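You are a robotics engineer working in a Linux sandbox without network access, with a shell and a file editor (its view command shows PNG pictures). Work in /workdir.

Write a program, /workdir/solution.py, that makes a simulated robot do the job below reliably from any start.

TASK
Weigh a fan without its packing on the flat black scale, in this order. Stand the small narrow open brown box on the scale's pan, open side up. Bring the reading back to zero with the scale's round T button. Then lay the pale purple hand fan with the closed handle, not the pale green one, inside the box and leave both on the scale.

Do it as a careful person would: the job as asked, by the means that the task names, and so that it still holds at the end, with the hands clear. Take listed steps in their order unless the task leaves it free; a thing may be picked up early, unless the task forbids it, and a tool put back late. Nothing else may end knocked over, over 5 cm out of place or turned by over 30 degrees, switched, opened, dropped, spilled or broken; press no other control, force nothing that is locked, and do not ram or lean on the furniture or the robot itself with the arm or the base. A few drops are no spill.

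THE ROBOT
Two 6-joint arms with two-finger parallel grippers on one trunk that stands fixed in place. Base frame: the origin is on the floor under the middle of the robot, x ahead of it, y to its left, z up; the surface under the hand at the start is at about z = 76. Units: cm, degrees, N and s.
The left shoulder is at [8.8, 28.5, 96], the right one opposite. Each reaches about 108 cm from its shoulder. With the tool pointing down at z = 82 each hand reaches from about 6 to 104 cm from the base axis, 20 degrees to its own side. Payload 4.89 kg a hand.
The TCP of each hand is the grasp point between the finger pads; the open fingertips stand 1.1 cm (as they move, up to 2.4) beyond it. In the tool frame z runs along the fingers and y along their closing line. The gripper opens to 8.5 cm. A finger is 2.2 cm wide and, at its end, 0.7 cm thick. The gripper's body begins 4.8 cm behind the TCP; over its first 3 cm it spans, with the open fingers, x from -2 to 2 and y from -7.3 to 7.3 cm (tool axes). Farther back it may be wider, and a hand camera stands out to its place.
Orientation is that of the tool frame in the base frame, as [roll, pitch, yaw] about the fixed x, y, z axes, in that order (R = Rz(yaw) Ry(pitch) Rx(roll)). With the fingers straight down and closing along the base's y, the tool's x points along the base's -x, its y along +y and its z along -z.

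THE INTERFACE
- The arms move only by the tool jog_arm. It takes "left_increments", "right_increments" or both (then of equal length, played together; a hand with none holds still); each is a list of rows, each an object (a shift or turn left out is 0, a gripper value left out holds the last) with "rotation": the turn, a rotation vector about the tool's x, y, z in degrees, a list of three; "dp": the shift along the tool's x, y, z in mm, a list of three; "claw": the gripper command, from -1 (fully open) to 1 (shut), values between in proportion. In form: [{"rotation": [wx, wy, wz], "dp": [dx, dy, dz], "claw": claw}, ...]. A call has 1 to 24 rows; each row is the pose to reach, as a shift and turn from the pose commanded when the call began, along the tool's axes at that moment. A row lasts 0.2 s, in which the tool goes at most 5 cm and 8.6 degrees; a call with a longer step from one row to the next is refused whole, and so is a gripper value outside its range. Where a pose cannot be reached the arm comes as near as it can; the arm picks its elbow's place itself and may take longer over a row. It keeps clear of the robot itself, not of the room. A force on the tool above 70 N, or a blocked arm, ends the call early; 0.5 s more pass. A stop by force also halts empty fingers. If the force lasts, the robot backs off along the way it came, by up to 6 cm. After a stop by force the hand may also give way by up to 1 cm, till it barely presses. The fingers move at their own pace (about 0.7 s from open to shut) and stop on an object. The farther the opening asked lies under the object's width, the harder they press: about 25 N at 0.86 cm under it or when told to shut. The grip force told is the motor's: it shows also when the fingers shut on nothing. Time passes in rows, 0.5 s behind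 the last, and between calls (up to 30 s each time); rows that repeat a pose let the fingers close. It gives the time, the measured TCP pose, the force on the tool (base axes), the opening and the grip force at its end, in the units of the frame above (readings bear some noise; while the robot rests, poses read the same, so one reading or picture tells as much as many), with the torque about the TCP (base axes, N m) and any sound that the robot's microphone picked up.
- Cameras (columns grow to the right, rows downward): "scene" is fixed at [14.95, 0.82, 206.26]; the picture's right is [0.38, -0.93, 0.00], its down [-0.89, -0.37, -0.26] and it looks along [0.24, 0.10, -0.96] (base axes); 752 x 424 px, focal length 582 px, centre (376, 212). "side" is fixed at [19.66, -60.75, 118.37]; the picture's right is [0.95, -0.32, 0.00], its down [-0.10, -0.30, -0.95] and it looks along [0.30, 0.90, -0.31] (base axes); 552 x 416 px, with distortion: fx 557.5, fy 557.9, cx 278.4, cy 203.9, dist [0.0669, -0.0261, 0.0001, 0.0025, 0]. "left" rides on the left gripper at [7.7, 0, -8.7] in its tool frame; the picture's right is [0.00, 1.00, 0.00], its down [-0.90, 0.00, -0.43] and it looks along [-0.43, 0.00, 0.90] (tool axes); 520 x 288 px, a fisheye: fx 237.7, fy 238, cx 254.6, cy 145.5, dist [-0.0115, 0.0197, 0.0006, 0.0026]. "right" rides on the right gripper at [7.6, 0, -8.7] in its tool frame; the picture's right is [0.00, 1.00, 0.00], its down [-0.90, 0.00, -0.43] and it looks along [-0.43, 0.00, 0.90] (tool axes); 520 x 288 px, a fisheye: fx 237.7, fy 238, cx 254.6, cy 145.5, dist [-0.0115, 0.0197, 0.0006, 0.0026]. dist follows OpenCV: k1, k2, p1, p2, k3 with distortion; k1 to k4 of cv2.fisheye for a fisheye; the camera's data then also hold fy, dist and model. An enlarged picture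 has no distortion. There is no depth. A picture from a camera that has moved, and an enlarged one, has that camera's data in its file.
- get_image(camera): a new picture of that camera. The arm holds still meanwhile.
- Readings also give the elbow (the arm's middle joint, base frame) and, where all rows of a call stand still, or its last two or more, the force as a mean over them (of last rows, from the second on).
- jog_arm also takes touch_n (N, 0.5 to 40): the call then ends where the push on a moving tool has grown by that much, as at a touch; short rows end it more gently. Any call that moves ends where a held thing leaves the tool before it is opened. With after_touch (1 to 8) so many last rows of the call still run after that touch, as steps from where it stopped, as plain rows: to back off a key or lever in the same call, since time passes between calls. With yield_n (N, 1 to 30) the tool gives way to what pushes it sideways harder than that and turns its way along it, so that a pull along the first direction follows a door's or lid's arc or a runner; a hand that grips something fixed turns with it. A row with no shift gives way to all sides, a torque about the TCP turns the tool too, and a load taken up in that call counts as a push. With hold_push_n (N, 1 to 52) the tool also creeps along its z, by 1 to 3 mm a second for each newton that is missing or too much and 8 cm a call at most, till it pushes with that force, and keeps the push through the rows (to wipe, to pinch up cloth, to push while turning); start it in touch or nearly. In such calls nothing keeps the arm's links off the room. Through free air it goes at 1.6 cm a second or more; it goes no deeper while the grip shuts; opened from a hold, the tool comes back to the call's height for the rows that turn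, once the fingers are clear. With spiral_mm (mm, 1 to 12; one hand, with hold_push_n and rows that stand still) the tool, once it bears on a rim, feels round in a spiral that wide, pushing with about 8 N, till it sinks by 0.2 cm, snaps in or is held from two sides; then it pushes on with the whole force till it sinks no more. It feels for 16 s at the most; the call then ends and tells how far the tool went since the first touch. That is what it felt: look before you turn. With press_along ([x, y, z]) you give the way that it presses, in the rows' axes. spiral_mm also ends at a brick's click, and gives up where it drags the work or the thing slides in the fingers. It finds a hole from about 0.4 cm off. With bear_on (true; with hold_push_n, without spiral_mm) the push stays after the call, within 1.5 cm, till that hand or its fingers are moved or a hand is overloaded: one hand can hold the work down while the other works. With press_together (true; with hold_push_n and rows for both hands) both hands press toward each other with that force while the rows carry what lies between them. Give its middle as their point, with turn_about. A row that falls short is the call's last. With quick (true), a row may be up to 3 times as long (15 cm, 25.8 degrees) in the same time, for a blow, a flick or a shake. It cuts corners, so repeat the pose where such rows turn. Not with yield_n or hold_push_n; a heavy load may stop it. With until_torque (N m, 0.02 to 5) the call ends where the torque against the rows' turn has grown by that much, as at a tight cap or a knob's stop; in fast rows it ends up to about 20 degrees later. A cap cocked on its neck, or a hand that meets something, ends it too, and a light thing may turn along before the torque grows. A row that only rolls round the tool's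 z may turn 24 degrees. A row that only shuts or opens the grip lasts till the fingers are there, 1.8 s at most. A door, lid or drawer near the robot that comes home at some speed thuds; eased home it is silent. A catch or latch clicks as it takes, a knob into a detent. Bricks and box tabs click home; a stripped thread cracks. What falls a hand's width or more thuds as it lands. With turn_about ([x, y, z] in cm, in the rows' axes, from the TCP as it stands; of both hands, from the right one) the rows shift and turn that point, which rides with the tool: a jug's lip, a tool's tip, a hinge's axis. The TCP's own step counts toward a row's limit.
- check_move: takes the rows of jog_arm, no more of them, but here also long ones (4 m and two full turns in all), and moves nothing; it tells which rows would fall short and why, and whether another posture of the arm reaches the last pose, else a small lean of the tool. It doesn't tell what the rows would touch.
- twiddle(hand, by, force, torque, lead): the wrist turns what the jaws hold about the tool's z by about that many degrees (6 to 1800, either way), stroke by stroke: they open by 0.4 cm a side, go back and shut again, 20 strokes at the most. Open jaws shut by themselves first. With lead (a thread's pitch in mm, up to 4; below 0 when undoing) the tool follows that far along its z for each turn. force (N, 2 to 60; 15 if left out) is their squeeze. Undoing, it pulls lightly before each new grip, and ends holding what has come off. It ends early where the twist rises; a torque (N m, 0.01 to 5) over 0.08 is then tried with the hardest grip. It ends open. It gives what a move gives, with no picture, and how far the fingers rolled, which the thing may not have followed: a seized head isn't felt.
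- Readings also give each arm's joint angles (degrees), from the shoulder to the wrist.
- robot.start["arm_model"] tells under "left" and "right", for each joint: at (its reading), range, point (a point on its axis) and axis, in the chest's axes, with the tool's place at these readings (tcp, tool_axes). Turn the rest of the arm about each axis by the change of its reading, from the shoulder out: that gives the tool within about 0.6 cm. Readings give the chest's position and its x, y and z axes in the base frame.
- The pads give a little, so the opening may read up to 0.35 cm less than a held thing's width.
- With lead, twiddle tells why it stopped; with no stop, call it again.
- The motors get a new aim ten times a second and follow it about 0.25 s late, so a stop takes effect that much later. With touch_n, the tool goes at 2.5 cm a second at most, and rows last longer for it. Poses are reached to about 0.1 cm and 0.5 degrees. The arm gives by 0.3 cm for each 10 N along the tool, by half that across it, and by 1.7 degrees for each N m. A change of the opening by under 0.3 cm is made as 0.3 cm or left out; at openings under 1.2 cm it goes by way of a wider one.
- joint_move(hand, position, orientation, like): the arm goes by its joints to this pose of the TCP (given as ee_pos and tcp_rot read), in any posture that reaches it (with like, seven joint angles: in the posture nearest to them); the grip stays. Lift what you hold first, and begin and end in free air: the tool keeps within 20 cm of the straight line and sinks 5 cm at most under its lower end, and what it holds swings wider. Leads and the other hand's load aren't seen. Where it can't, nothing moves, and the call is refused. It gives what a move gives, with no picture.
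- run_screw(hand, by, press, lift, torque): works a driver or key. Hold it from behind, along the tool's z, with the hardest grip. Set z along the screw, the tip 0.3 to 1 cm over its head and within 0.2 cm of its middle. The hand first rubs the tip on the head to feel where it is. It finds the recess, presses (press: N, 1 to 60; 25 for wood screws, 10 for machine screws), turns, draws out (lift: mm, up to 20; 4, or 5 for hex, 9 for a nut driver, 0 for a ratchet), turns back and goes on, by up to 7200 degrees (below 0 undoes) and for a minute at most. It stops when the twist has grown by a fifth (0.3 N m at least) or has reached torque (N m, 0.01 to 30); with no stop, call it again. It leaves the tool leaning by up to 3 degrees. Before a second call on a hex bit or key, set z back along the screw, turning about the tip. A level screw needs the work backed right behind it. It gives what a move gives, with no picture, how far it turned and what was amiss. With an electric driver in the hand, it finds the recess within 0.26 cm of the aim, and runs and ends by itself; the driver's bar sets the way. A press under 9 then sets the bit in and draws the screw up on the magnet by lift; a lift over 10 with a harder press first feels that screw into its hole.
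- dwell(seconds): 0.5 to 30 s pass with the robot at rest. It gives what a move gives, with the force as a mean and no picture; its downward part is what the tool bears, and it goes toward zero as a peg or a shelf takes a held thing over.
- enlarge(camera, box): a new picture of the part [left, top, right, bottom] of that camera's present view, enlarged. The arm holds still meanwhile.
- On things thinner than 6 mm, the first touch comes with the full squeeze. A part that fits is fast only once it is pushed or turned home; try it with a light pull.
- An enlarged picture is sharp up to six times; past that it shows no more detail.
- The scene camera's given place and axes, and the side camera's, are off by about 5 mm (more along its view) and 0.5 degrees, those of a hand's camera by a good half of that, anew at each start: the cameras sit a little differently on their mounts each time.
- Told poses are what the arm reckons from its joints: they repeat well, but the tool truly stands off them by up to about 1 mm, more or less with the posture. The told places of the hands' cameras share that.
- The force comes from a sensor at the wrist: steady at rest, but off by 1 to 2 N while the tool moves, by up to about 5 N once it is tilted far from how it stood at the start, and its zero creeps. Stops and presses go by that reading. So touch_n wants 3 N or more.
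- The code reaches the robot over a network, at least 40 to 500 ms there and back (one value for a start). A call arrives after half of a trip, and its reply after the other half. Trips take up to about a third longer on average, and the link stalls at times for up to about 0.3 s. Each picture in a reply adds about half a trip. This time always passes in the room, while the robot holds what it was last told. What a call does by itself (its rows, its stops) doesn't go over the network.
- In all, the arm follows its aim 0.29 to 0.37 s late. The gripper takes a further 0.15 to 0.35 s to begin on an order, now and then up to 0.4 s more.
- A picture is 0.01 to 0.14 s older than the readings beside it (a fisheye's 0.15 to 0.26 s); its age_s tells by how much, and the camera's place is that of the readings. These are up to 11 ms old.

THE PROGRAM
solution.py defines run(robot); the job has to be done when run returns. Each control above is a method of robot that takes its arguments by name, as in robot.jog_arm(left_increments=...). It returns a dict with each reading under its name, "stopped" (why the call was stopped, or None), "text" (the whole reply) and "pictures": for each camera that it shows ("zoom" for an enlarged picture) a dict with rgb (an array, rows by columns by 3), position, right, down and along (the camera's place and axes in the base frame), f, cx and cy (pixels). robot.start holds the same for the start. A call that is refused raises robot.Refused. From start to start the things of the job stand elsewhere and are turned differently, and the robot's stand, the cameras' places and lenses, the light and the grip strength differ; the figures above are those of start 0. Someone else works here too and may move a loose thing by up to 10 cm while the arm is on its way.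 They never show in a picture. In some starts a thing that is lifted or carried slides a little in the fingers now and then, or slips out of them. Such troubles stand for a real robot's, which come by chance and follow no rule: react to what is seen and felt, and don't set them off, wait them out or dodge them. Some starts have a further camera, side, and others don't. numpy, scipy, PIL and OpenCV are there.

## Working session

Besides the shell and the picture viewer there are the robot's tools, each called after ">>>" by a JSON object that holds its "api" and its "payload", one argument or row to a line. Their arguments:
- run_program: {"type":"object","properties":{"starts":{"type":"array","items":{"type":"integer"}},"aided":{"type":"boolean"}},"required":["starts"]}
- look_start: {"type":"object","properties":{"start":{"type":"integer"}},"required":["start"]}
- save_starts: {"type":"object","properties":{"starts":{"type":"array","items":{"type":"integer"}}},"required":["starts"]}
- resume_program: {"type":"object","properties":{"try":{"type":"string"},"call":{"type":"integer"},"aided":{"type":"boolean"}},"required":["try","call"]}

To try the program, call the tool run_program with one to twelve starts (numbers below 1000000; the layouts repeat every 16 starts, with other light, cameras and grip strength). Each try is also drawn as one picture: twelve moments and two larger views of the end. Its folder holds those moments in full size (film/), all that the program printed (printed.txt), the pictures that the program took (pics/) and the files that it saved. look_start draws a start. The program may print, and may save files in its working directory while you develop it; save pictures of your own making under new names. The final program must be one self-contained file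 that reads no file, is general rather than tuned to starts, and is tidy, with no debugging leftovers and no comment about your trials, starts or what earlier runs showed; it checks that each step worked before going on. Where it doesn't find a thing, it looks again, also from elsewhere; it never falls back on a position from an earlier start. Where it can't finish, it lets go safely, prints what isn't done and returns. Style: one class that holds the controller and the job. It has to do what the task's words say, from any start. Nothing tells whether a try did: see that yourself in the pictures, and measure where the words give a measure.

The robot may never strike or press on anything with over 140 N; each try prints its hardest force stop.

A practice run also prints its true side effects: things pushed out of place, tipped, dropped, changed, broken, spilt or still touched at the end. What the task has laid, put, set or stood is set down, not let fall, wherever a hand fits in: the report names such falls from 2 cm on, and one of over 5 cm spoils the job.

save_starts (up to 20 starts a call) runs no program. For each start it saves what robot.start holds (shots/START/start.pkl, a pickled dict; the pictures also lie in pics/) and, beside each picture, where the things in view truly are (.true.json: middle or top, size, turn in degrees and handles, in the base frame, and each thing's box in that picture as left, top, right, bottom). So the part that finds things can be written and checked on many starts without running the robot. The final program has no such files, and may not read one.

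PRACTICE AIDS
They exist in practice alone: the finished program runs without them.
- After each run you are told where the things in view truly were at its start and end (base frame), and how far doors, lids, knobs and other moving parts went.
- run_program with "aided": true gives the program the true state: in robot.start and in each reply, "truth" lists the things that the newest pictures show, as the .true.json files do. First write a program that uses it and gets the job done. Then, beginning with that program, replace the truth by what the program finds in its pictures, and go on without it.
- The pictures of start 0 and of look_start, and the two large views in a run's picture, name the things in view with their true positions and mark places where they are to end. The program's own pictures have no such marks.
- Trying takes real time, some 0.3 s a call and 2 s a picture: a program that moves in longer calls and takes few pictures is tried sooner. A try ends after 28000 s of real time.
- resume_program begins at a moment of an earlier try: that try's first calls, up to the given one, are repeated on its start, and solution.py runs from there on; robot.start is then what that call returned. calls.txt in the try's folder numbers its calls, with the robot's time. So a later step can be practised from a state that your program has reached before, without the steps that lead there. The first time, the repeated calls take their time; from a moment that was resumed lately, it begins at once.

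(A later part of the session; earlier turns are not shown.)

>>> {"api": "run_program", "payload": {
  "starts": [106,107,108,109,110,111,112,113,114,115,116,117]
}}

```text
start 106: the program ran to its end; ended at 154 s after 110 calls; force stops 0; side effects: none; picture: runs/013_start106/film.png
truly, at the start (base frame, cm): fan box middle [41.6, 1.4, 79.5], turned 161.0 degrees; bench scale pan top [70.8, -5.0, 77.8], turned -90.0 degrees; bench scale tare button middle [60.4, -10.5, 77.9], slid to -0.0 (shut 0.0, open 0.2); finished fan middle [71.0, 12.6, 79.2], turned -176.0 degrees; fan box top [41.6, 1.4, 76.1], turned 161.0 degrees; lot card middle [63.0, -25.0, 76.1], turned -90.0 degrees; handle cover middle [66.1, 29.0, 79.0], turned 180.0 degrees; finished fan middle [69.0, 29.0, 79.2], turned 180.0 degrees; handle cover middle [68.1, 12.4, 79.0], turned -176.0 degrees; bench scale middle [69.0, -5.0, 76.9], turned -90.0 degrees; rubber stamp middle [76.0, -22.0, 79.9], turned -90.0 degrees; vane wheel middle [81.0, 48.0, 98.5], turned to 0.0 degrees (shut 0.0, open 360.0); ink pad middle [74.0, -40.0, 76.8], turned -90.0 degrees
truly, at the end (base frame, cm): fan box middle [70.8, -5.0, 81.3], turned 180.0 degrees; bench scale pan top [70.8, -5.0, 77.8], turned -90.0 degrees; bench scale tare button middle [60.4, -10.5, 77.9], slid to -0.0 (shut 0.0, open 0.2); finished fan middle [70.8, -5.7, 81.4], turned -90.0 degrees; fan box top [70.8, -5.0, 77.9], turned 180.0 degrees; handle cover middle [70.8, -8.6, 81.1], turned -90.0 degrees; fan impeller middle [70.8, -0.7, 80.5], turned to -7.5 degrees (shut 0.0, open 360.0); bench scale middle [69.0, -5.0, 76.9], turned -90.0 degrees; rubber stamp middle [76.0, -22.0, 79.9], turned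 -90.0 degrees; lot card middle [63.0, -25.0, 76.1], turned -90.0 degrees; green fan power button middle [65.1, 29.0, 79.4], slid to -0.0 (shut 0.0, open 0.1); handle cover middle [66.1, 29.0, 79.0], turned 180.0 degrees; finished fan middle [69.0, 29.0, 79.2], turned 180.0 degrees; box lid middle [96.0, 17.0, 77.0], turned -90.0 degrees
truly, parts that move: bench scale tare button slides from 0 (shut) to 2 (open) mm: -0 at the start, -0 to 1.5 on the way, -0 at the end; vane wheel turns from 0 (shut) to 360 (open) degrees: 0 at the start, 0 to 0 on the way, 0 at the end; green fan power button slides from 0 (shut) to 1 (open) mm: -0 at the start, -0 to -0 on the way, -0 at the end; fan impeller turns from 0 (shut) to 360 (open) degrees: -0 at the start, -7.5 to -0 on the way, -7.5 at the end; purple fan power button slides from 0 (shut) to 1 (open) mm: -0 at the start, -0 to -0 on the way, -0 at the end; fan impeller turns from 0 (shut) to 360 (open) degrees: -0 at the start, -0 to -0 on the way, 0 at the end; fan impeller turns from 0 (shut) to 360 (open) degrees: 0 at the start, 0 to 0 on the way, 0 at the end; fan impeller turns from 0 (shut) to 360 (open) degrees: 0 at the start, 0 to 0 on the way, 0 at the end
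Trouble: the box isn't where it was seen.
Done.
t 152.9 111 calls

start 107: the program ran to its end; ended at 189 s after 112 calls; force stops 0; side effects: none; picture: runs/013_start107/film.png
truly, at the start (base frame, cm): fan box middle [41.9, -9.0, 79.5], turned 75.0 degrees; bench scale pan top [65.8, -10.0, 77.8], turned -90.0 degrees; bench scale tare button middle [55.4, -15.5, 77.9], slid to -0.0 (shut 0.0, open 0.2); finished fan middle [66.0, 7.6, 79.2], turned -176.0 degrees; fan box top [41.9, -9.0, 76.1], turned 75.0 degrees; handle cover middle [63.1, 7.4, 79.0], turned -176.0 degrees; handle cover middle [61.1, 24.0, 79.0], turned 180.0 degrees; finished fan middle [64.0, 24.0, 79.2], turned 180.0 degrees; rubber stamp middle [71.0, -27.0, 79.9], turned -90.0 degrees; lot card middle [58.0, -30.0, 76.1], turned -90.0 degrees; vane wheel middle [76.0, 43.0, 98.5], turned to 0.0 degrees (shut 0.0, open 360.0); ink pad middle [69.0, -45.0, 76.8], turned -90.0 degrees; bench scale middle [64.0, -10.0, 76.9], turned -90.0 degrees
truly, at the end (base frame, cm): fan box middle [65.8, -10.1, 81.3], turned 1.0 degrees; bench scale pan top [65.8, -10.0, 77.8], turned -90.0 degrees; bench scale tare button middle [55.4, -15.5, 77.9], slid to -0.0 (shut 0.0, open 0.2); finished fan middle [65.9, -10.9, 81.4], turned -88.0 degrees; fan box top [65.8, -10.1, 77.9], turned 1.0 degrees; purple fan power button middle [66.0, -14.8, 81.6], slid to -0.0 (shut 0.0, open 0.1); handle cover middle [66.0, -13.7, 81.1], turned -88.0 degrees; bench scale middle [64.0, -10.0, 76.9], turned -90.0 degrees; rubber stamp middle [71.0, -27.0, 79.9], turned -90.0 degrees; lot card middle [58.0, -30.0, 76.1], turned -90.0 degrees; handle cover middle [61.1, 24.0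, 79.0], turned 180.0 degrees; ink pad middle [69.0, -45.0, 76.8], turned -90.0 degrees; finished fan middle [64.0, 24.0, 79.2], turned 180.0 degrees; box lid middle [91.0, 12.0, 77.0], turned -90.0 degrees
truly, parts that move: bench scale tare button slides from 0 (shut) to 2 (open) mm: -0 at the start, -0 to 1.5 on the way, -0 at the end; vane wheel turns from 0 (shut) to 360 (open) degrees: 0 at the start, 0 to 0 on the way, 0 at the end; green fan power button slides from 0 (shut) to 1 (open) mm: -0 at the start, -0 to -0 on the way, -0 at the end; fan impeller turns from 0 (shut) to 360 (open) degrees: -0 at the start, -7.7 to -0 on the way, -7.7 at the end; purple fan power button slides from 0 (shut) to 1 (open) mm: -0 at the start, -0 to -0 on the way, -0 at the end; fan impeller turns from 0 (shut) to 360 (open) degrees: -0 at the start, -0 to -0 on the way, -0 at the end; fan impeller turns from 0 (shut) to 360 (open) degrees: 0 at the start, 0 to 0 on the way, 0 at the end; fan impeller turns from 0 (shut) to 360 (open) degrees: 0 at the start, 0 to 0 on the way, 0 at the end
Trouble: the box slipped out of the fingers.
Done.
t 186.4 113 calls

start 108: the program ran to its end; ended at 136 s after 91 calls; force stops 0; side effects: none; picture: runs/013_start108/film.png
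truly, at the start (base frame, cm): fan box middle [36.6, 12.4, 79.5], turned -171.0 degrees; bench scale pan top [70.8, -5.0, 77.8], turned -90.0 degrees; bench scale tare button middle [60.4, -10.5, 77.9], slid to -0.0 (shut 0.0, open 0.2); finished fan middle [71.0, 12.6, 79.2], turned -176.0 degrees; fan box top [36.6, 12.4, 76.1], turned -171.0 degrees; green fan power button middle [65.1, 29.0, 79.4], slid to -0.0 (shut 0.0, open 0.1); handle cover middle [66.1, 29.0, 79.0], turned 180.0 degrees; lot card middle [63.0, -25.0, 76.1], turned -90.0 degrees; finished fan middle [69.0, 29.0, 79.2], turned 180.0 degrees; purple fan power button middle [67.1, 12.4, 79.4], slid to -0.0 (shut 0.0, open 0.1); handle cover middle [68.1, 12.4, 79.0], turned -176.0 degrees; rubber stamp middle [76.0, -22.0, 79.9], turned -90.0 degrees; bench scale middle [69.0, -5.0, 76.9], turned -90.0 degrees; fan impeller middle [76.0, 13.0, 78.3], turned to -0.0 degrees (shut 0.0, open 360.0); ink pad middle [74.0, -40.0, 76.8], turned -90.0 degrees
truly, at the end (base frame, cm): fan box middle [70.8, -5.3, 81.3], turned -180.0 degrees; bench scale pan top [70.8, -5.0, 77.8], turned -90.0 degrees; bench scale tare button middle [60.4, -10.5, 77.9], slid to -0.0 (shut 0.0, open 0.2); finished fan middle [70.9, -6.0, 81.4], turned -89.0 degrees; fan box top [70.8, -5.3, 77.9], turned -180.0 degrees; purple fan power button middle [71.0, -9.9, 81.6], slid to -0.0 (shut 0.0, open 0.1); handle cover middle [71.0, -8.9, 81.1], turned -89.0 degrees; fan impeller middle [70.9, -1.0, 80.5], turned to -7.5 degrees (shut 0.0, open 360.0); bench scale middle [69.0, -5.0, 76.9], turned -90.0 degrees; rubber stamp middle [76.0, -22.0, 79.9], turned -90.0 degrees; lot card middle [63.0, -25.0, 76.1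], turned -90.0 degrees; handle cover middle [66.1, 29.0, 79.0], turned 180.0 degrees; finished fan middle [69.0, 29.0, 79.2], turned 180.0 degrees; fan impeller middle [74.0, 29.0, 78.3], turned to 0.0 degrees (shut 0.0, open 360.0); box lid middle [96.0, 17.0, 77.0], turned -90.0 degrees
truly, parts that move: bench scale tare button slides from 0 (shut) to 2 (open) mm: -0 at the start, -0 to 1.5 on the way, -0 at the end; green fan power button slides from 0 (shut) to 1 (open) mm: -0 at the start, -0 to -0 on the way, -0 at the end; purple fan power button slides from 0 (shut) to 1 (open) mm: -0 at the start, -0 to -0 on the way, -0 at the end; fan impeller turns from 0 (shut) to 360 (open) degrees: -0 at the start, -7.5 to -0 on the way, -7.5 at the end; fan impeller turns from 0 (shut) to 360 (open) degrees: -0 at the start, -0 to -0 on the way, -0 at the end; fan impeller turns from 0 (shut) to 360 (open) degrees: 0 at the start, 0 to 0 on the way, 0 at the end; fan impeller turns from 0 (shut) to 360 (open) degrees: -0 at the start, -0 to -0 on the way, -0 at the end; fan impeller turns from 0 (shut) to 360 (open) degrees: 0 at the start, 0 to 0 on the way, 0 at the end
Done.
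t 134.9 92 calls

start 109: the program ran to its end; ended at 140 s after 91 calls; force stops 0; side effects: none; picture: runs/013_start109/film.png
truly, at the start (base frame, cm): fan box middle [39.3, 12.5, 79.5], turned -28.0 degrees; bench scale pan top [70.8, -5.0, 77.8], turned -90.0 degrees; bench scale tare button middle [60.4, -10.5, 77.9], slid to -0.0 (shut 0.0, open 0.2); finished fan middle [71.0, 12.6, 79.2], turned -176.0 degrees; fan box top [39.3, 12.5, 76.1], turned -28.0 degrees; handle cover middle [66.1, 29.0, 79.0], turned 180.0 degrees; lot card middle [63.0, -25.0, 76.1], turned -90.0 degrees; finished fan middle [69.0, 29.0, 79.2], turned 180.0 degrees; rubber stamp middle [76.0, -22.0, 79.9], turned -90.0 degrees; vane wheel middle [81.0, 48.0, 98.5], turned to 0.0 degrees (shut 0.0, open 360.0); handle cover middle [68.1, 12.4, 79.0], turned -176.0 degrees; bench scale middle [69.0, -5.0, 76.9], turned -90.0 degrees; ink pad middle [74.0, -40.0, 76.8], turned -90.0 degrees; zero key middle [58.8, 64.5, 78.5], slid to -0.0 (shut 0.0, open 0.2); air tester switch middle [70.6, 65.0, 81.1], turned to 0.0 degrees (shut 0.0, open 90.0)
truly, at the end (base frame, cm): fan box middle [70.7, -5.1, 81.3], turned 1.0 degrees; bench scale pan top [70.8, -5.0, 77.8], turned -90.0 degrees; bench scale tare button middle [60.4, -10.5, 77.9], slid to -0.0 (shut 0.0, open 0.2); finished fan middle [70.8, -5.8, 81.4], turned -88.0 degrees; fan box top [70.7, -5.1, 77.9], turned 1.0 degrees; purple fan power button middle [70.9, -9.7, 81.6], slid to -0.0 (shut 0.0, open 0.1); handle cover middle [70.9, -8.7, 81.1], turned -88.0 degrees; fan impeller middle [70.6, -0.8, 80.5], turned to -7.6 degrees (shut 0.0, open 360.0); bench scale middle [69.0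, -5.0, 76.9], turned -90.0 degrees; rubber stamp middle [76.0, -22.0, 79.9], turned -90.0 degrees; lot card middle [63.0, -25.0, 76.1], turned -90.0 degrees; handle cover middle [66.1, 29.0, 79.0], turned 180.0 degrees; finished fan middle [69.0, 29.0, 79.2], turned 180.0 degrees; box lid middle [96.0, 17.0, 77.0], turned -90.0 degrees
truly, parts that move: bench scale tare button slides from 0 (shut) to 2 (open) mm: -0 at the start, -0 to 1.5 on the way, -0 at the end; vane wheel turns from 0 (shut) to 360 (open) degrees: 0 at the start, 0 to 0 on the way, 0 at the end; zero key slides from 0 (shut) to 2 (open) mm: -0 at the start, -0 to -0 on the way, -0 at the end; air tester switch turns from 0 (shut) to 90 (open) degrees: 0 at the start, 0 to 0 on the way, 0 at the end; green fan power button slides from 0 (shut) to 1 (open) mm: -0 at the start, -0 to -0 on the way, -0 at the end; fan impeller turns from 0 (shut) to 360 (open) degrees: -0 at the start, -7.6 to -0 on the way, -7.6 at the end; purple fan power button slides from 0 (shut) to 1 (open) mm: -0 at the start, -0 to -0 on the way, -0 at the end; fan impeller turns from 0 (shut) to 360 (open) degrees: -0 at the start, -0 to -0 on the way, -0 at the end
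Done.
t 138.7 92 calls

start 110: the program ran to its end; ended at 156 s after 91 calls; force stops 0; side effects: none; picture: runs/013_start110/film.png
truly, at the start (base frame, cm): fan box middle [33.4, 29.3, 79.5], turned -65.0 degrees; bench scale pan top [60.8, -10.0, 77.8], turned -90.0 degrees; bench scale tare button middle [50.4, -15.5, 77.9], slid to -0.0 (shut 0.0, open 0.2); finished fan middle [61.0, 7.6, 79.2], turned -176.0 degrees; fan box top [33.4, 29.3, 76.1], turned -65.0 degrees; vane wheel middle [71.0, 43.0, 98.5], turned to 0.0 degrees (shut 0.0, open 360.0); green fan power button middle [55.1, 24.0, 79.4], slid to -0.0 (shut 0.0, open 0.1); handle cover middle [56.1, 24.0, 79.0], turned 180.0 degrees; finished fan middle [59.0, 24.0, 79.2], turned 180.0 degrees; bench scale middle [59.0, -10.0, 76.9], turned -90.0 degrees; handle cover middle [58.1, 7.4, 79.0], turned -176.0 degrees; rubber stamp middle [66.0, -27.0, 79.9], turned -90.0 degrees; air tester switch middle [60.6, 60.0, 81.1], turned to 0.0 degrees (shut 0.0, open 90.0); lot card middle [53.0, -30.0, 76.1], turned -90.0 degrees; zero key middle [48.8, 59.5, 78.5], slid to -0.0 (shut 0.0, open 0.2); tally counter middle [50.0, 62.0, 77.1], turned -90.0 degrees
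truly, at the end (base frame, cm): fan box middle [60.9, -10.0, 81.3], turned -180.0 degrees; bench scale pan top [60.8, -10.0, 77.8], turned -90.0 degrees; bench scale tare button middle [50.4, -15.5, 77.9], slid to -0.0 (shut 0.0, open 0.2); finished fan middle [61.1, -10.8, 81.4], turned -89.0 degrees; fan box top [60.9, -10.0, 77.9], turned -180.0 degrees; purple fan power button middle [61.1, -14.7, 81.6], slid to -0.0 (shut 0.0, open 0.1); handle cover middle [61.1, -13.6, 81.1], turned -89.0 degrees; bench scale middle [59.0, -10.0, 76.9], turned -90.0 degrees; rubber stamp middle [66.0, -27.0, 79.9], turned -90.0 degrees; lot card middle [53.0, -30.0, 76.1], turned -90.0 degrees; ink pad middle [64.0, -45.0, 76.8], turned -90.0 degrees; green fan power button middle [55.1, 24.0, 79.4], slid to -0.0 (shut 0.0, open 0.1); handle cover middle [56.1, 24.0, 79.0], turned 180.0 degrees; finished fan middle [59.0, 24.0, 79.2], turned 180.0 degrees; box lid middle [86.0, 12.0, 77.0], turned -90.0 degrees
truly, parts that move: bench scale tare button slides from 0 (shut) to 2 (open) mm: -0 at the start, -0 to 1.5 on the way, -0 at the end; vane wheel turns from 0 (shut) to 360 (open) degrees: 0 at the start, 0 to 0 on the way, 0 at the end; green fan power button slides from 0 (shut) to 1 (open) mm: -0 at the start, -0 to -0 on the way, -0 at the end; air tester switch turns from 0 (shut) to 90 (open) degrees: 0 at the start, 0 to 0 on the way, 0 at the end; zero key slides from 0 (shut) to 2 (open) mm: -0 at the start, -0 to -0 on the way, -0 at the end; count key slides from 0 (shut) to 2 (open) mm: -0 at the start, -0 to -0 on the way, -0 at the end; fan impeller turns from 0 (shut) to 360 (open) degrees: -0 at the start, -7.5 to -0 on the way, -7.5 at the end; purple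 fan power button slides from 0 (shut) to 1 (open) mm: -0 at the start, -0 to -0 on the way, -0 at the end
Done.
t 153.7 92 calls

start 111: the program ran to its end; ended at 151 s after 106 calls; force stops 0; side effects: none; picture: runs/013_start111/film.png
truly, at the start (base frame, cm): fan box middle [41.5, 31.4, 79.5], turned -66.0 degrees; bench scale pan top [70.8, 0.0, 77.8], turned -90.0 degrees; bench scale tare button middle [60.4, -5.5, 77.9], slid to -0.0 (shut 0.0, open 0.2); finished fan middle [71.0, 17.6, 79.2], turned -176.0 degrees; fan box top [41.5, 31.4, 76.1], turned -66.0 degrees; vane wheel middle [81.0, 53.0, 98.5], turned to 0.0 degrees (shut 0.0, open 360.0); green fan power button middle [65.1, 34.0, 79.4], slid to -0.0 (shut 0.0, open 0.1); handle cover middle [66.1, 34.0, 79.0], turned 180.0 degrees; finished fan middle [69.0, 34.0, 79.2], turned 180.0 degrees; bench scale middle [69.0, 0.0, 76.9], turned -90.0 degrees; lot card middle [63.0, -20.0, 76.1], turned -90.0 degrees; rubber stamp middle [76.0, -17.0, 79.9], turned -90.0 degrees; handle cover middle [68.1, 17.4, 79.0], turned -176.0 degrees; air tester switch middle [70.6, 70.0, 81.1], turned to 0.0 degrees (shut 0.0, open 90.0); fan impeller middle [76.0, 18.0, 78.3], turned to -0.0 degrees (shut 0.0, open 360.0); zero key middle [58.8, 69.5, 78.5], slid to -0.0 (shut 0.0, open 0.2)
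truly, at the end (base frame, cm): fan box middle [70.9, -0.3, 81.3], turned -180.0 degrees; bench scale pan top [70.8, 0.0, 77.8], turned -90.0 degrees; bench scale tare button middle [60.4, -5.5, 77.9], slid to -0.0 (shut 0.0, open 0.2); finished fan middle [71.0, -1.0, 81.4], turned -90.0 degrees; fan box top [70.9, -0.3, 77.9], turned -180.0 degrees; purple fan power button middle [71.0, -5.0, 81.6], slid to -0.0 (shut 0.0, open 0.1); handle cover middle [71.0, -3.9, 81.1], turned -90.0 degrees; fan impeller middle [71.0, 4.0, 80.5], turned to -7.6 degrees (shut 0.0, open 360.0); bench scale middle [69.0, 0.0, 76.9], turned -90.0 degrees; rubber stamp middle [76.0, -17.0, 79.9], turned -90.0 degrees; lot card middle [63.0, -20.0, 76.1], turned -90.0 degrees; green fan power button middle [65.1, 34.0, 79.4], slid to -0.0 (shut 0.0, open 0.1); handle cover middle [66.1, 34.0, 79.0], turned 180.0 degrees; finished fan middle [69.0, 34.0, 79.2], turned 180.0 degrees; box lid middle [96.0, 22.0, 77.0], turned -90.0 degrees
truly, parts that move: bench scale tare button slides from 0 (shut) to 2 (open) mm: -0 at the start, -0 to 1.5 on the way, -0 at the end; vane wheel turns from 0 (shut) to 360 (open) degrees: 0 at the start, 0 to 0 on the way, 0 at the end; green fan power button slides from 0 (shut) to 1 (open) mm: -0 at the start, -0 to -0 on the way, -0 at the end; air tester switch turns from 0 (shut) to 90 (open) degrees: 0 at the start, 0 to 0 on the way, 0 at the end; fan impeller turns from 0 (shut) to 360 (open) degrees: -0 at the start, -7.6 to -0 on the way, -7.6 at the end; zero key slides from 0 (shut) to 2 (open) mm: -0 at the start, -0 to -0 on the way, -0 at the end; count key slides from 0 (shut) to 2 (open) mm: -0 at the start, -0 to -0 on the way, -0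 at the end; purple fan power button slides from 0 (shut) to 1 (open) mm: -0 at the start, -0 to -0 on the way, -0 at the end
Trouble: the box isn't where it was seen.
Done.
t 150.6 107 calls

start 112: the program ran to its end; ended at 161 s after 91 calls; force stops 0; side effects: none; picture: runs/013_start112/film.png
truly, at the start (base frame, cm): fan box middle [40.5, 31.7, 79.5], turned 80.0 degrees; bench scale pan top [60.8, 0.0, 77.8], turned -90.0 degrees; bench scale tare button middle [50.4, -5.5, 77.9], slid to -0.0 (shut 0.0, open 0.2); finished fan middle [61.0, 17.6, 79.2], turned -176.0 degrees; fan box top [40.5, 31.7, 76.1], turned 80.0 degrees; vane wheel middle [71.0, 53.0, 98.5], turned to 0.0 degrees (shut 0.0, open 360.0); handle cover middle [56.1, 34.0, 79.0], turned -180.0 degrees; finished fan middle [59.0, 34.0, 79.2], turned 180.0 degrees; rubber stamp middle [66.0, -17.0, 79.9], turned -90.0 degrees; bench scale middle [59.0, 0.0, 76.9], turned -90.0 degrees; lot card middle [53.0, -20.0, 76.1], turned -90.0 degrees; handle cover middle [58.1, 17.4, 79.0], turned -176.0 degrees; air tester switch middle [60.6, 70.0, 81.1], turned to 0.0 degrees (shut 0.0, open 90.0); zero key middle [48.8, 69.5, 78.5], slid to -0.0 (shut 0.0, open 0.2); tally counter middle [50.0, 72.0, 77.1], turned -90.0 degrees; count key middle [48.8, 73.6, 78.5], slid to -0.0 (shut 0.0, open 0.2)
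truly, at the end (base frame, cm): fan box middle [60.8, -0.1, 81.3], turned 0.0 degrees; bench scale pan top [60.8, 0.0, 77.8], turned -90.0 degrees; bench scale tare button middle [50.4, -5.5, 77.9], slid to -0.0 (shut 0.0, open 0.2); finished fan middle [60.6, -0.8, 81.4], turned -90.0 degrees; fan box top [60.8, -0.1, 77.9], turned 0.0 degrees; purple fan power button middle [60.6, -4.7, 81.6], slid to -0.0 (shut 0.0, open 0.1); handle cover middle [60.6, -3.7, 81.1], turned -90.0 degrees; bench scale middle [59.0, 0.0, 76.9], turned -90.0 degrees; rubber stamp middle [66.0, -17.0, 79.9], turned -90.0 degrees; lot card middle [53.0, -20.0, 76.1], turned -90.0 degrees; ink pad middle [64.0, -35.0, 76.8], turned -90.0 degrees; handle cover middle [56.1, 34.0, 79.0], turned -180.0 degrees; finished fan middle [59.0, 34.0, 79.2], turned 180.0 degrees; box lid middle [86.0, 22.0, 77.0], turned -90.0 degrees
truly, parts that move: bench scale tare button slides from 0 (shut) to 2 (open) mm: -0 at the start, -0 to 1.5 on the way, -0 at the end; vane wheel turns from 0 (shut) to 360 (open) degrees: 0 at the start, 0 to 0 on the way, 0 at the end; air tester switch turns from 0 (shut) to 90 (open) degrees: 0 at the start, 0 to 0 on the way, 0 at the end; zero key slides from 0 (shut) to 2 (open) mm: -0 at the start, -0 to -0 on the way, -0 at the end; count key slides from 0 (shut) to 2 (open) mm: -0 at the start, -0 to -0 on the way, -0 at the end; green fan power button slides from 0 (shut) to 1 (open) mm: -0 at the start, -0 to -0 on the way, -0 at the end; fan impeller turns from 0 (shut) to 360 (open) degrees: -0 at the start, -8.2 to -0 on the way, -8.2 at the end; purple fan power button slides from 0 (shut) to 1 (open) mm: -0 at the start, -0 to -0 on the way, -0 at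 the end
Done.
t 159.0 92 calls

start 113: the program ran to its end; ended at 163 s after 91 calls; force stops 0; side effects: none; picture: runs/013_start113/film.png
truly, at the start (base frame, cm): fan box middle [36.2, 34.6, 79.5], turned 25.0 degrees; bench scale pan top [65.8, -5.0, 77.8], turned -90.0 degrees; bench scale tare button middle [55.4, -10.5, 77.9], slid to -0.0 (shut 0.0, open 0.2); finished fan middle [66.0, 12.6, 79.2], turned -176.0 degrees; fan box top [36.2, 34.6, 76.1], turned 25.0 degrees; vane wheel middle [76.0, 48.0, 98.5], turned to 0.0 degrees (shut 0.0, open 360.0); bench scale middle [64.0, -5.0, 76.9], turned -90.0 degrees; lot card middle [58.0, -25.0, 76.1], turned -90.0 degrees; air tester switch middle [65.6, 65.0, 81.1], turned to 0.0 degrees (shut 0.0, open 90.0); rubber stamp middle [71.0, -22.0, 79.9], turned -90.0 degrees; zero key middle [53.8, 64.5, 78.5], slid to -0.0 (shut 0.0, open 0.2); count key middle [53.8, 68.6, 78.5], slid to -0.0 (shut 0.0, open 0.2); tally counter middle [55.0, 67.0, 77.1], turned -90.0 degrees; handle cover middle [63.1, 12.4, 79.0], turned -176.0 degrees; handle cover middle [61.1, 29.0, 79.0], turned 180.0 degrees; finished fan middle [64.0, 29.0, 79.2], turned 180.0 degrees
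truly, at the end (base frame, cm): fan box middle [65.7, -5.2, 81.3], turned 0.0 degrees; bench scale pan top [65.8, -5.0, 77.8], turned -90.0 degrees; bench scale tare button middle [55.4, -10.5, 77.9], slid to -0.0 (shut 0.0, open 0.2); finished fan middle [65.9, -5.9, 81.4], turned -90.0 degrees; fan box top [65.7, -5.2, 77.9], turned 0.0 degrees; purple fan power button middle [65.9, -9.9, 81.6], slid to -0.0 (shut 0.0, open 0.1); handle cover middle [65.9, -8.8, 81.1], turned -90.0 degrees; bench scale middle [64.0, -5.0, 76.9], turned -90.0 degrees; rubber stamp middle [71.0, -22.0, 79.9], turned -90.0 degrees; lot card middle [58.0, -25.0, 76.1], turned -90.0 degrees; handle cover middle [61.1, 29.0, 79.0], turned 180.0 degrees; finished fan middle [64.0, 29.0, 79.2], turned 180.0 degrees; fan impeller middle [69.0, 29.0, 78.3], turned to 0.0 degrees (shut 0.0, open 360.0); ink pad middle [69.0, -40.0, 76.8], turned -90.0 degrees; box lid middle [91.0, 17.0, 77.0], turned -90.0 degrees
truly, parts that move: bench scale tare button slides from 0 (shut) to 2 (open) mm: -0 at the start, -0 to 1.5 on the way, -0 at the end; vane wheel turns from 0 (shut) to 360 (open) degrees: 0 at the start, 0 to 0 on the way, 0 at the end; air tester switch turns from 0 (shut) to 90 (open) degrees: 0 at the start, 0 to 0 on the way, 0 at the end; zero key slides from 0 (shut) to 2 (open) mm: -0 at the start, -0 to -0 on the way, -0 at the end; count key slides from 0 (shut) to 2 (open) mm: -0 at the start, -0 to -0 on the way, -0 at the end; fan impeller turns from 0 (shut) to 360 (open) degrees: 0 at the start, -7.5 to 0 on the way, 0 at the end; fan impeller turns from 0 (shut) to 360 (open) degrees: -0 at the start, -0 to -0 on the way, -0 at the end; fan impeller turns from 0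 (shut) to 360 (open) degrees: 0 at the start, 0 to 0 on the way, 0 at the end
Done.
t 160.6 92 calls

start 114: the program ran to its end; ended at 156 s after 107 calls; force stops 0; side effects: none; picture: runs/013_start114/film.png
truly, at the start (base frame, cm): fan box middle [45.1, 37.4, 79.5], turned -156.0 degrees; bench scale pan top [65.8, 0.0, 77.8], turned -90.0 degrees; bench scale tare button middle [55.4, -5.5, 77.9], slid to -0.0 (shut 0.0, open 0.2); finished fan middle [66.0, 17.6, 79.2], turned -176.0 degrees; fan box top [45.1, 37.4, 76.1], turned -156.0 degrees; vane wheel middle [76.0, 53.0, 98.5], turned to 0.0 degrees (shut 0.0, open 360.0); bench scale middle [64.0, 0.0, 76.9], turned -90.0 degrees; rubber stamp middle [71.0, -17.0, 79.9], turned -90.0 degrees; lot card middle [58.0, -20.0, 76.1], turned -90.0 degrees; handle cover middle [61.1, 34.0, 79.0], turned 180.0 degrees; finished fan middle [64.0, 34.0, 79.2], turned 180.0 degrees; handle cover middle [63.1, 17.4, 79.0], turned -176.0 degrees; air tester switch middle [65.6, 70.0, 81.1], turned to 0.0 degrees (shut 0.0, open 90.0); ink pad middle [69.0, -35.0, 76.8], turned -90.0 degrees; zero key middle [53.8, 69.5, 78.5], slid to -0.0 (shut 0.0, open 0.2)
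truly, at the end (base frame, cm): fan box middle [65.8, 0.0, 81.3], turned -179.0 degrees; bench scale pan top [65.8, 0.0, 77.8], turned -90.0 degrees; bench scale tare button middle [55.4, -5.5, 77.9], slid to -0.0 (shut 0.0, open 0.2); finished fan middle [65.9, -0.6, 81.4], turned -89.0 degrees; fan box top [65.8, 0.0, 77.9], turned -179.0 degrees; purple fan power button middle [66.0, -4.6, 81.6], slid to -0.0 (shut 0.0, open 0.1); handle cover middle [65.9, -3.5, 81.1], turned -89.0 degrees; bench scale middle [64.0, 0.0, 76.9], turned -90.0 degrees; rubber stamp middle [71.0, -17.0, 79.9], turned -90.0 degrees; lot card middle [58.0, -20.0, 76.1], turned -90.0 degrees; handle cover middle [61.1, 34.0, 79.0], turned 180.0 degrees; finished fan middle [64.0, 34.0, 79.2], turned 180.0 degrees; box lid middle [91.0, 22.0, 77.0], turned -90.0 degrees
truly, parts that move: bench scale tare button slides from 0 (shut) to 2 (open) mm: -0 at the start, -0 to 1.5 on the way, -0 at the end; vane wheel turns from 0 (shut) to 360 (open) degrees: 0 at the start, 0 to 0 on the way, 0 at the end; air tester switch turns from 0 (shut) to 90 (open) degrees: 0 at the start, 0 to 0 on the way, 0 at the end; zero key slides from 0 (shut) to 2 (open) mm: -0 at the start, -0 to -0 on the way, -0 at the end; count key slides from 0 (shut) to 2 (open) mm: -0 at the start, -0 to -0 on the way, -0 at the end; purple fan power button slides from 0 (shut) to 1 (open) mm: -0 at the start, -0 to -0 on the way, -0 at the end; green fan power button slides from 0 (shut) to 1 (open) mm: -0 at the start, -0 to -0 on the way, -0 at the end; fan impeller turns from 0 (shut) to 360 (open) degrees: -0 at the start, -7.6 to -0 on the way, -7.6 at the end
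Trouble: the box isn't where it was seen.
Done.
t 155.1 108 calls

start 115: the program ran to its end; ended at 155 s after 90 calls; force stops 0; side effects: none; picture: runs/013_start115/film.png
truly, at the start (base frame, cm): fan box middle [35.1, -6.3, 79.5], turned 2.0 degrees; bench scale pan top [65.8, -5.0, 77.8], turned -90.0 degrees; bench scale tare button middle [55.4, -10.5, 77.9], slid to -0.0 (shut 0.0, open 0.2); finished fan middle [66.0, 12.6, 79.2], turned -176.0 degrees; fan box top [35.1, -6.3, 76.1], turned 2.0 degrees; purple fan power button middle [62.1, 12.4, 79.4], slid to -0.0 (shut 0.0, open 0.1); handle cover middle [63.1, 12.4, 79.0], turned -176.0 degrees; green fan power button middle [60.1, 29.0, 79.4], slid to -0.0 (shut 0.0, open 0.1); handle cover middle [61.1, 29.0, 79.0], turned 180.0 degrees; finished fan middle [64.0, 29.0, 79.2], turned 180.0 degrees; ink pad middle [69.0, -40.0, 76.8], turned -90.0 degrees; lot card middle [58.0, -25.0, 76.1], turned -90.0 degrees; rubber stamp middle [71.0, -22.0, 79.9], turned -90.0 degrees; bench scale middle [64.0, -5.0, 76.9], turned -90.0 degrees
truly, at the end (base frame, cm): fan box middle [65.9, -5.2, 81.3], turned 1.0 degrees; bench scale pan top [65.8, -5.0, 77.8], turned -90.0 degrees; bench scale tare button middle [55.4, -10.5, 77.9], slid to -0.0 (shut 0.0, open 0.2); finished fan middle [66.0, -6.0, 81.4], turned -89.0 degrees; fan box top [65.9, -5.2, 77.9], turned 1.0 degrees; purple fan power button middle [66.1, -9.9, 81.6], slid to -0.0 (shut 0.0, open 0.1); handle cover middle [66.1, -8.8, 81.1], turned -89.0 degrees; bench scale middle [64.0, -5.0, 76.9], turned -90.0 degrees; rubber stamp middle [71.0, -22.0, 79.9], turned -90.0 degrees; lot card middle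 [58.0, -25.0, 76.1], turned -90.0 degrees; green fan power button middle [60.1, 29.0, 79.4], slid to -0.0 (shut 0.0, open 0.1); handle cover middle [61.1, 29.0, 79.0], turned 180.0 degrees; finished fan middle [64.0, 29.0, 79.2], turned 180.0 degrees; ink pad middle [69.0, -40.0, 76.8], turned -90.0 degrees; box lid middle [91.0, 17.0, 77.0], turned -90.0 degrees
truly, parts that move: bench scale tare button slides from 0 (shut) to 2 (open) mm: -0 at the start, -0 to 1.5 on the way, -0 at the end; purple fan power button slides from 0 (shut) to 1 (open) mm: -0 at the start, -0 to -0 on the way, -0 at the end; green fan power button slides from 0 (shut) to 1 (open) mm: -0 at the start, -0 to -0 on the way, -0 at the end; fan impeller turns from 0 (shut) to 360 (open) degrees: -0 at the start, -7.6 to -0 on the way, -7.6 at the end; fan impeller turns from 0 (shut) to 360 (open) degrees: -0 at the start, -0 to -0 on the way, -0 at the end; fan impeller turns from 0 (shut) to 360 (open) degrees: 0 at the start, 0 to 0 on the way, 0 at the end; fan impeller turns from 0 (shut) to 360 (open) degrees: 0.1 at the start, 0.1 to 0.1 on the way, 0.1 at the end
Done.
t 152.9 91 calls

start 116: the program ran to its end; ended at 146 s after 91 calls; force stops 0; side effects: none; picture: runs/013_start116/film.png
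truly, at the start (base frame, cm): fan box middle [36.5, 32.0, 79.5], turned -152.0 degrees; bench scale pan top [70.8, -5.0, 77.8], turned -90.0 degrees; bench scale tare button middle [60.4, -10.5, 77.9], slid to -0.0 (shut 0.0, open 0.2); finished fan middle [71.0, 12.6, 79.2], turned -176.0 degrees; fan box top [36.5, 32.0, 76.1], turned -152.0 degrees; vane wheel middle [81.0, 48.0, 98.5], turned to 0.0 degrees (shut 0.0, open 360.0); air tester switch middle [70.6, 65.0, 81.1], turned to 0.0 degrees (shut 0.0, open 90.0); green fan power button middle [65.0, 29.0, 79.4], slid to -0.0 (shut 0.0, open 0.1); zero key middle [58.8, 64.5, 78.5], slid to -0.0 (shut 0.0, open 0.2); handle cover middle [66.1, 29.0, 79.0], turned -180.0 degrees; finished fan middle [69.0, 29.0, 79.2], turned 180.0 degrees; tally counter middle [60.0, 67.0, 77.1], turned -90.0 degrees; count key middle [58.8, 68.6, 78.5], slid to -0.0 (shut 0.0, open 0.2); bench scale middle [69.0, -5.0, 76.9], turned -90.0 degrees; purple fan power button middle [67.1, 12.4, 79.4], slid to -0.0 (shut 0.0, open 0.1); handle cover middle [68.1, 12.4, 79.0], turned -176.0 degrees
truly, at the end (base frame, cm): fan box middle [70.8, -5.0, 81.3], turned -180.0 degrees; bench scale pan top [70.8, -5.0, 77.8], turned -90.0 degrees; bench scale tare button middle [60.4, -10.5, 77.9], slid to -0.0 (shut 0.0, open 0.2); finished fan middle [70.9, -5.7, 81.4], turned -89.0 degrees; fan box top [70.8, -5.0, 77.9], turned -180.0 degrees; purple fan power button middle [71.0, -9.6, 81.6], slid to -0.0 (shut 0.0, open 0.1); handle cover middle [71.0, -8.5, 81.1], turned -89.0 degrees; fan impeller middle [70.8, -0.6, 80.5], turned to -7.5 degrees (shut 0.0, open 360.0); bench scale middle [69.0, -5.0, 76.9], turned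 -90.0 degrees; rubber stamp middle [76.0, -22.0, 79.9], turned -90.0 degrees; lot card middle [63.0, -25.0, 76.1], turned -90.0 degrees; handle cover middle [66.1, 29.0, 79.0], turned -180.0 degrees; finished fan middle [69.0, 29.0, 79.2], turned 180.0 degrees; box lid middle [96.0, 17.0, 77.0], turned -90.0 degrees
truly, parts that move: bench scale tare button slides from 0 (shut) to 2 (open) mm: -0 at the start, -0 to 1.5 on the way, -0 at the end; vane wheel turns from 0 (shut) to 360 (open) degrees: 0 at the start, 0 to 0 on the way, 0 at the end; air tester switch turns from 0 (shut) to 90 (open) degrees: 0 at the start, 0 to 0 on the way, 0 at the end; green fan power button slides from 0 (shut) to 1 (open) mm: -0 at the start, -0 to -0 on the way, -0 at the end; zero key slides from 0 (shut) to 2 (open) mm: -0 at the start, -0 to -0 on the way, -0 at the end; count key slides from 0 (shut) to 2 (open) mm: -0 at the start, -0 to -0 on the way, -0 at the end; purple fan power button slides from 0 (shut) to 1 (open) mm: -0 at the start, -0 to -0 on the way, -0 at the end; fan impeller turns from 0 (shut) to 360 (open) degrees: -0 at the start, -7.5 to -0 on the way, -7.5 at the end
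Done.
t 144.5 92 calls

start 117: the program ran to its end; ended at 135 s after 91 calls; force stops 0; side effects: none; picture: runs/013_start117/film.png
truly, at the start (base frame, cm): fan box middle [39.4, -0.1, 79.5], turned 134.0 degrees; bench scale pan top [65.8, -5.0, 77.8], turned -90.0 degrees; bench scale tare button middle [55.4, -10.5, 77.9], slid to -0.0 (shut 0.0, open 0.2); finished fan middle [66.0, 12.6, 79.2], turned -176.0 degrees; fan box top [39.4, -0.1, 76.1], turned 134.0 degrees; handle cover middle [63.1, 12.4, 79.0], turned -176.0 degrees; handle cover middle [61.1, 29.0, 79.0], turned 180.0 degrees; rubber stamp middle [71.0, -22.0, 79.9], turned -90.0 degrees; lot card middle [58.0, -25.0, 76.1], turned -90.0 degrees; finished fan middle [64.0, 29.0, 79.2], turned 180.0 degrees; ink pad middle [69.0, -40.0, 76.8], turned -90.0 degrees; bench scale middle [64.0, -5.0, 76.9], turned -90.0 degrees; vane wheel middle [76.0, 48.0, 98.5], turned to 0.0 degrees (shut 0.0, open 360.0)
truly, at the end (base frame, cm): fan box middle [65.8, -5.3, 81.3], turned 0.0 degrees; bench scale pan top [65.8, -5.0, 77.8], turned -90.0 degrees; bench scale tare button middle [55.4, -10.5, 77.9], slid to -0.0 (shut 0.0, open 0.2); finished fan middle [65.9, -6.0, 81.4], turned -89.0 degrees; fan box top [65.8, -5.3, 77.9], turned 0.0 degrees; purple fan power button middle [66.0, -9.9, 81.6], slid to -0.0 (shut 0.0, open 0.1); handle cover middle [66.0, -8.9, 81.1], turned -89.0 degrees; fan impeller middle [65.9, -1.0, 80.5], turned to -7.6 degrees (shut 0.0, open 360.0); bench scale middle [64.0, -5.0, 76.9], turned -90.0 degrees; rubber stamp middle [71.0, -22.0, 79.9], turned -90.0 degrees; lot card middle [58.0, -25.0, 76.1], turned -90.0 degrees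; handle cover middle [61.1, 29.0, 79.0], turned 180.0 degrees; finished fan middle [64.0, 29.0, 79.2], turned 180.0 degrees; ink pad middle [69.0, -40.0, 76.8], turned -90.0 degrees; box lid middle [91.0, 17.0, 77.0], turned -90.0 degrees
truly, parts that move: bench scale tare button slides from 0 (shut) to 2 (open) mm: -0 at the start, -0 to 1.6 on the way, -0 at the end; vane wheel turns from 0 (shut) to 360 (open) degrees: 0 at the start, 0 to 0 on the way, 0 at the end; fan impeller turns from 0 (shut) to 360 (open) degrees: -0 at the start, -7.6 to -0 on the way, -7.6 at the end; purple fan power button slides from 0 (shut) to 1 (open) mm: -0 at the start, -0 to -0 on the way, -0 at the end; green fan power button slides from 0 (shut) to 1 (open) mm: -0 at the start, -0 to -0 on the way, -0 at the end; fan impeller turns from 0 (shut) to 360 (open) degrees: -0 at the start, -0 to -0 on the way, -0 at the end; fan impeller turns from 0 (shut) to 360 (open) degrees: 0 at the start, 0 to 0 on the way, 0 at the end; fan impeller turns from 0 (shut) to 360 (open) degrees: -0 at the start, -0 to -0 on the way, -0 at the end
Done.
t 134.2 92 calls
```

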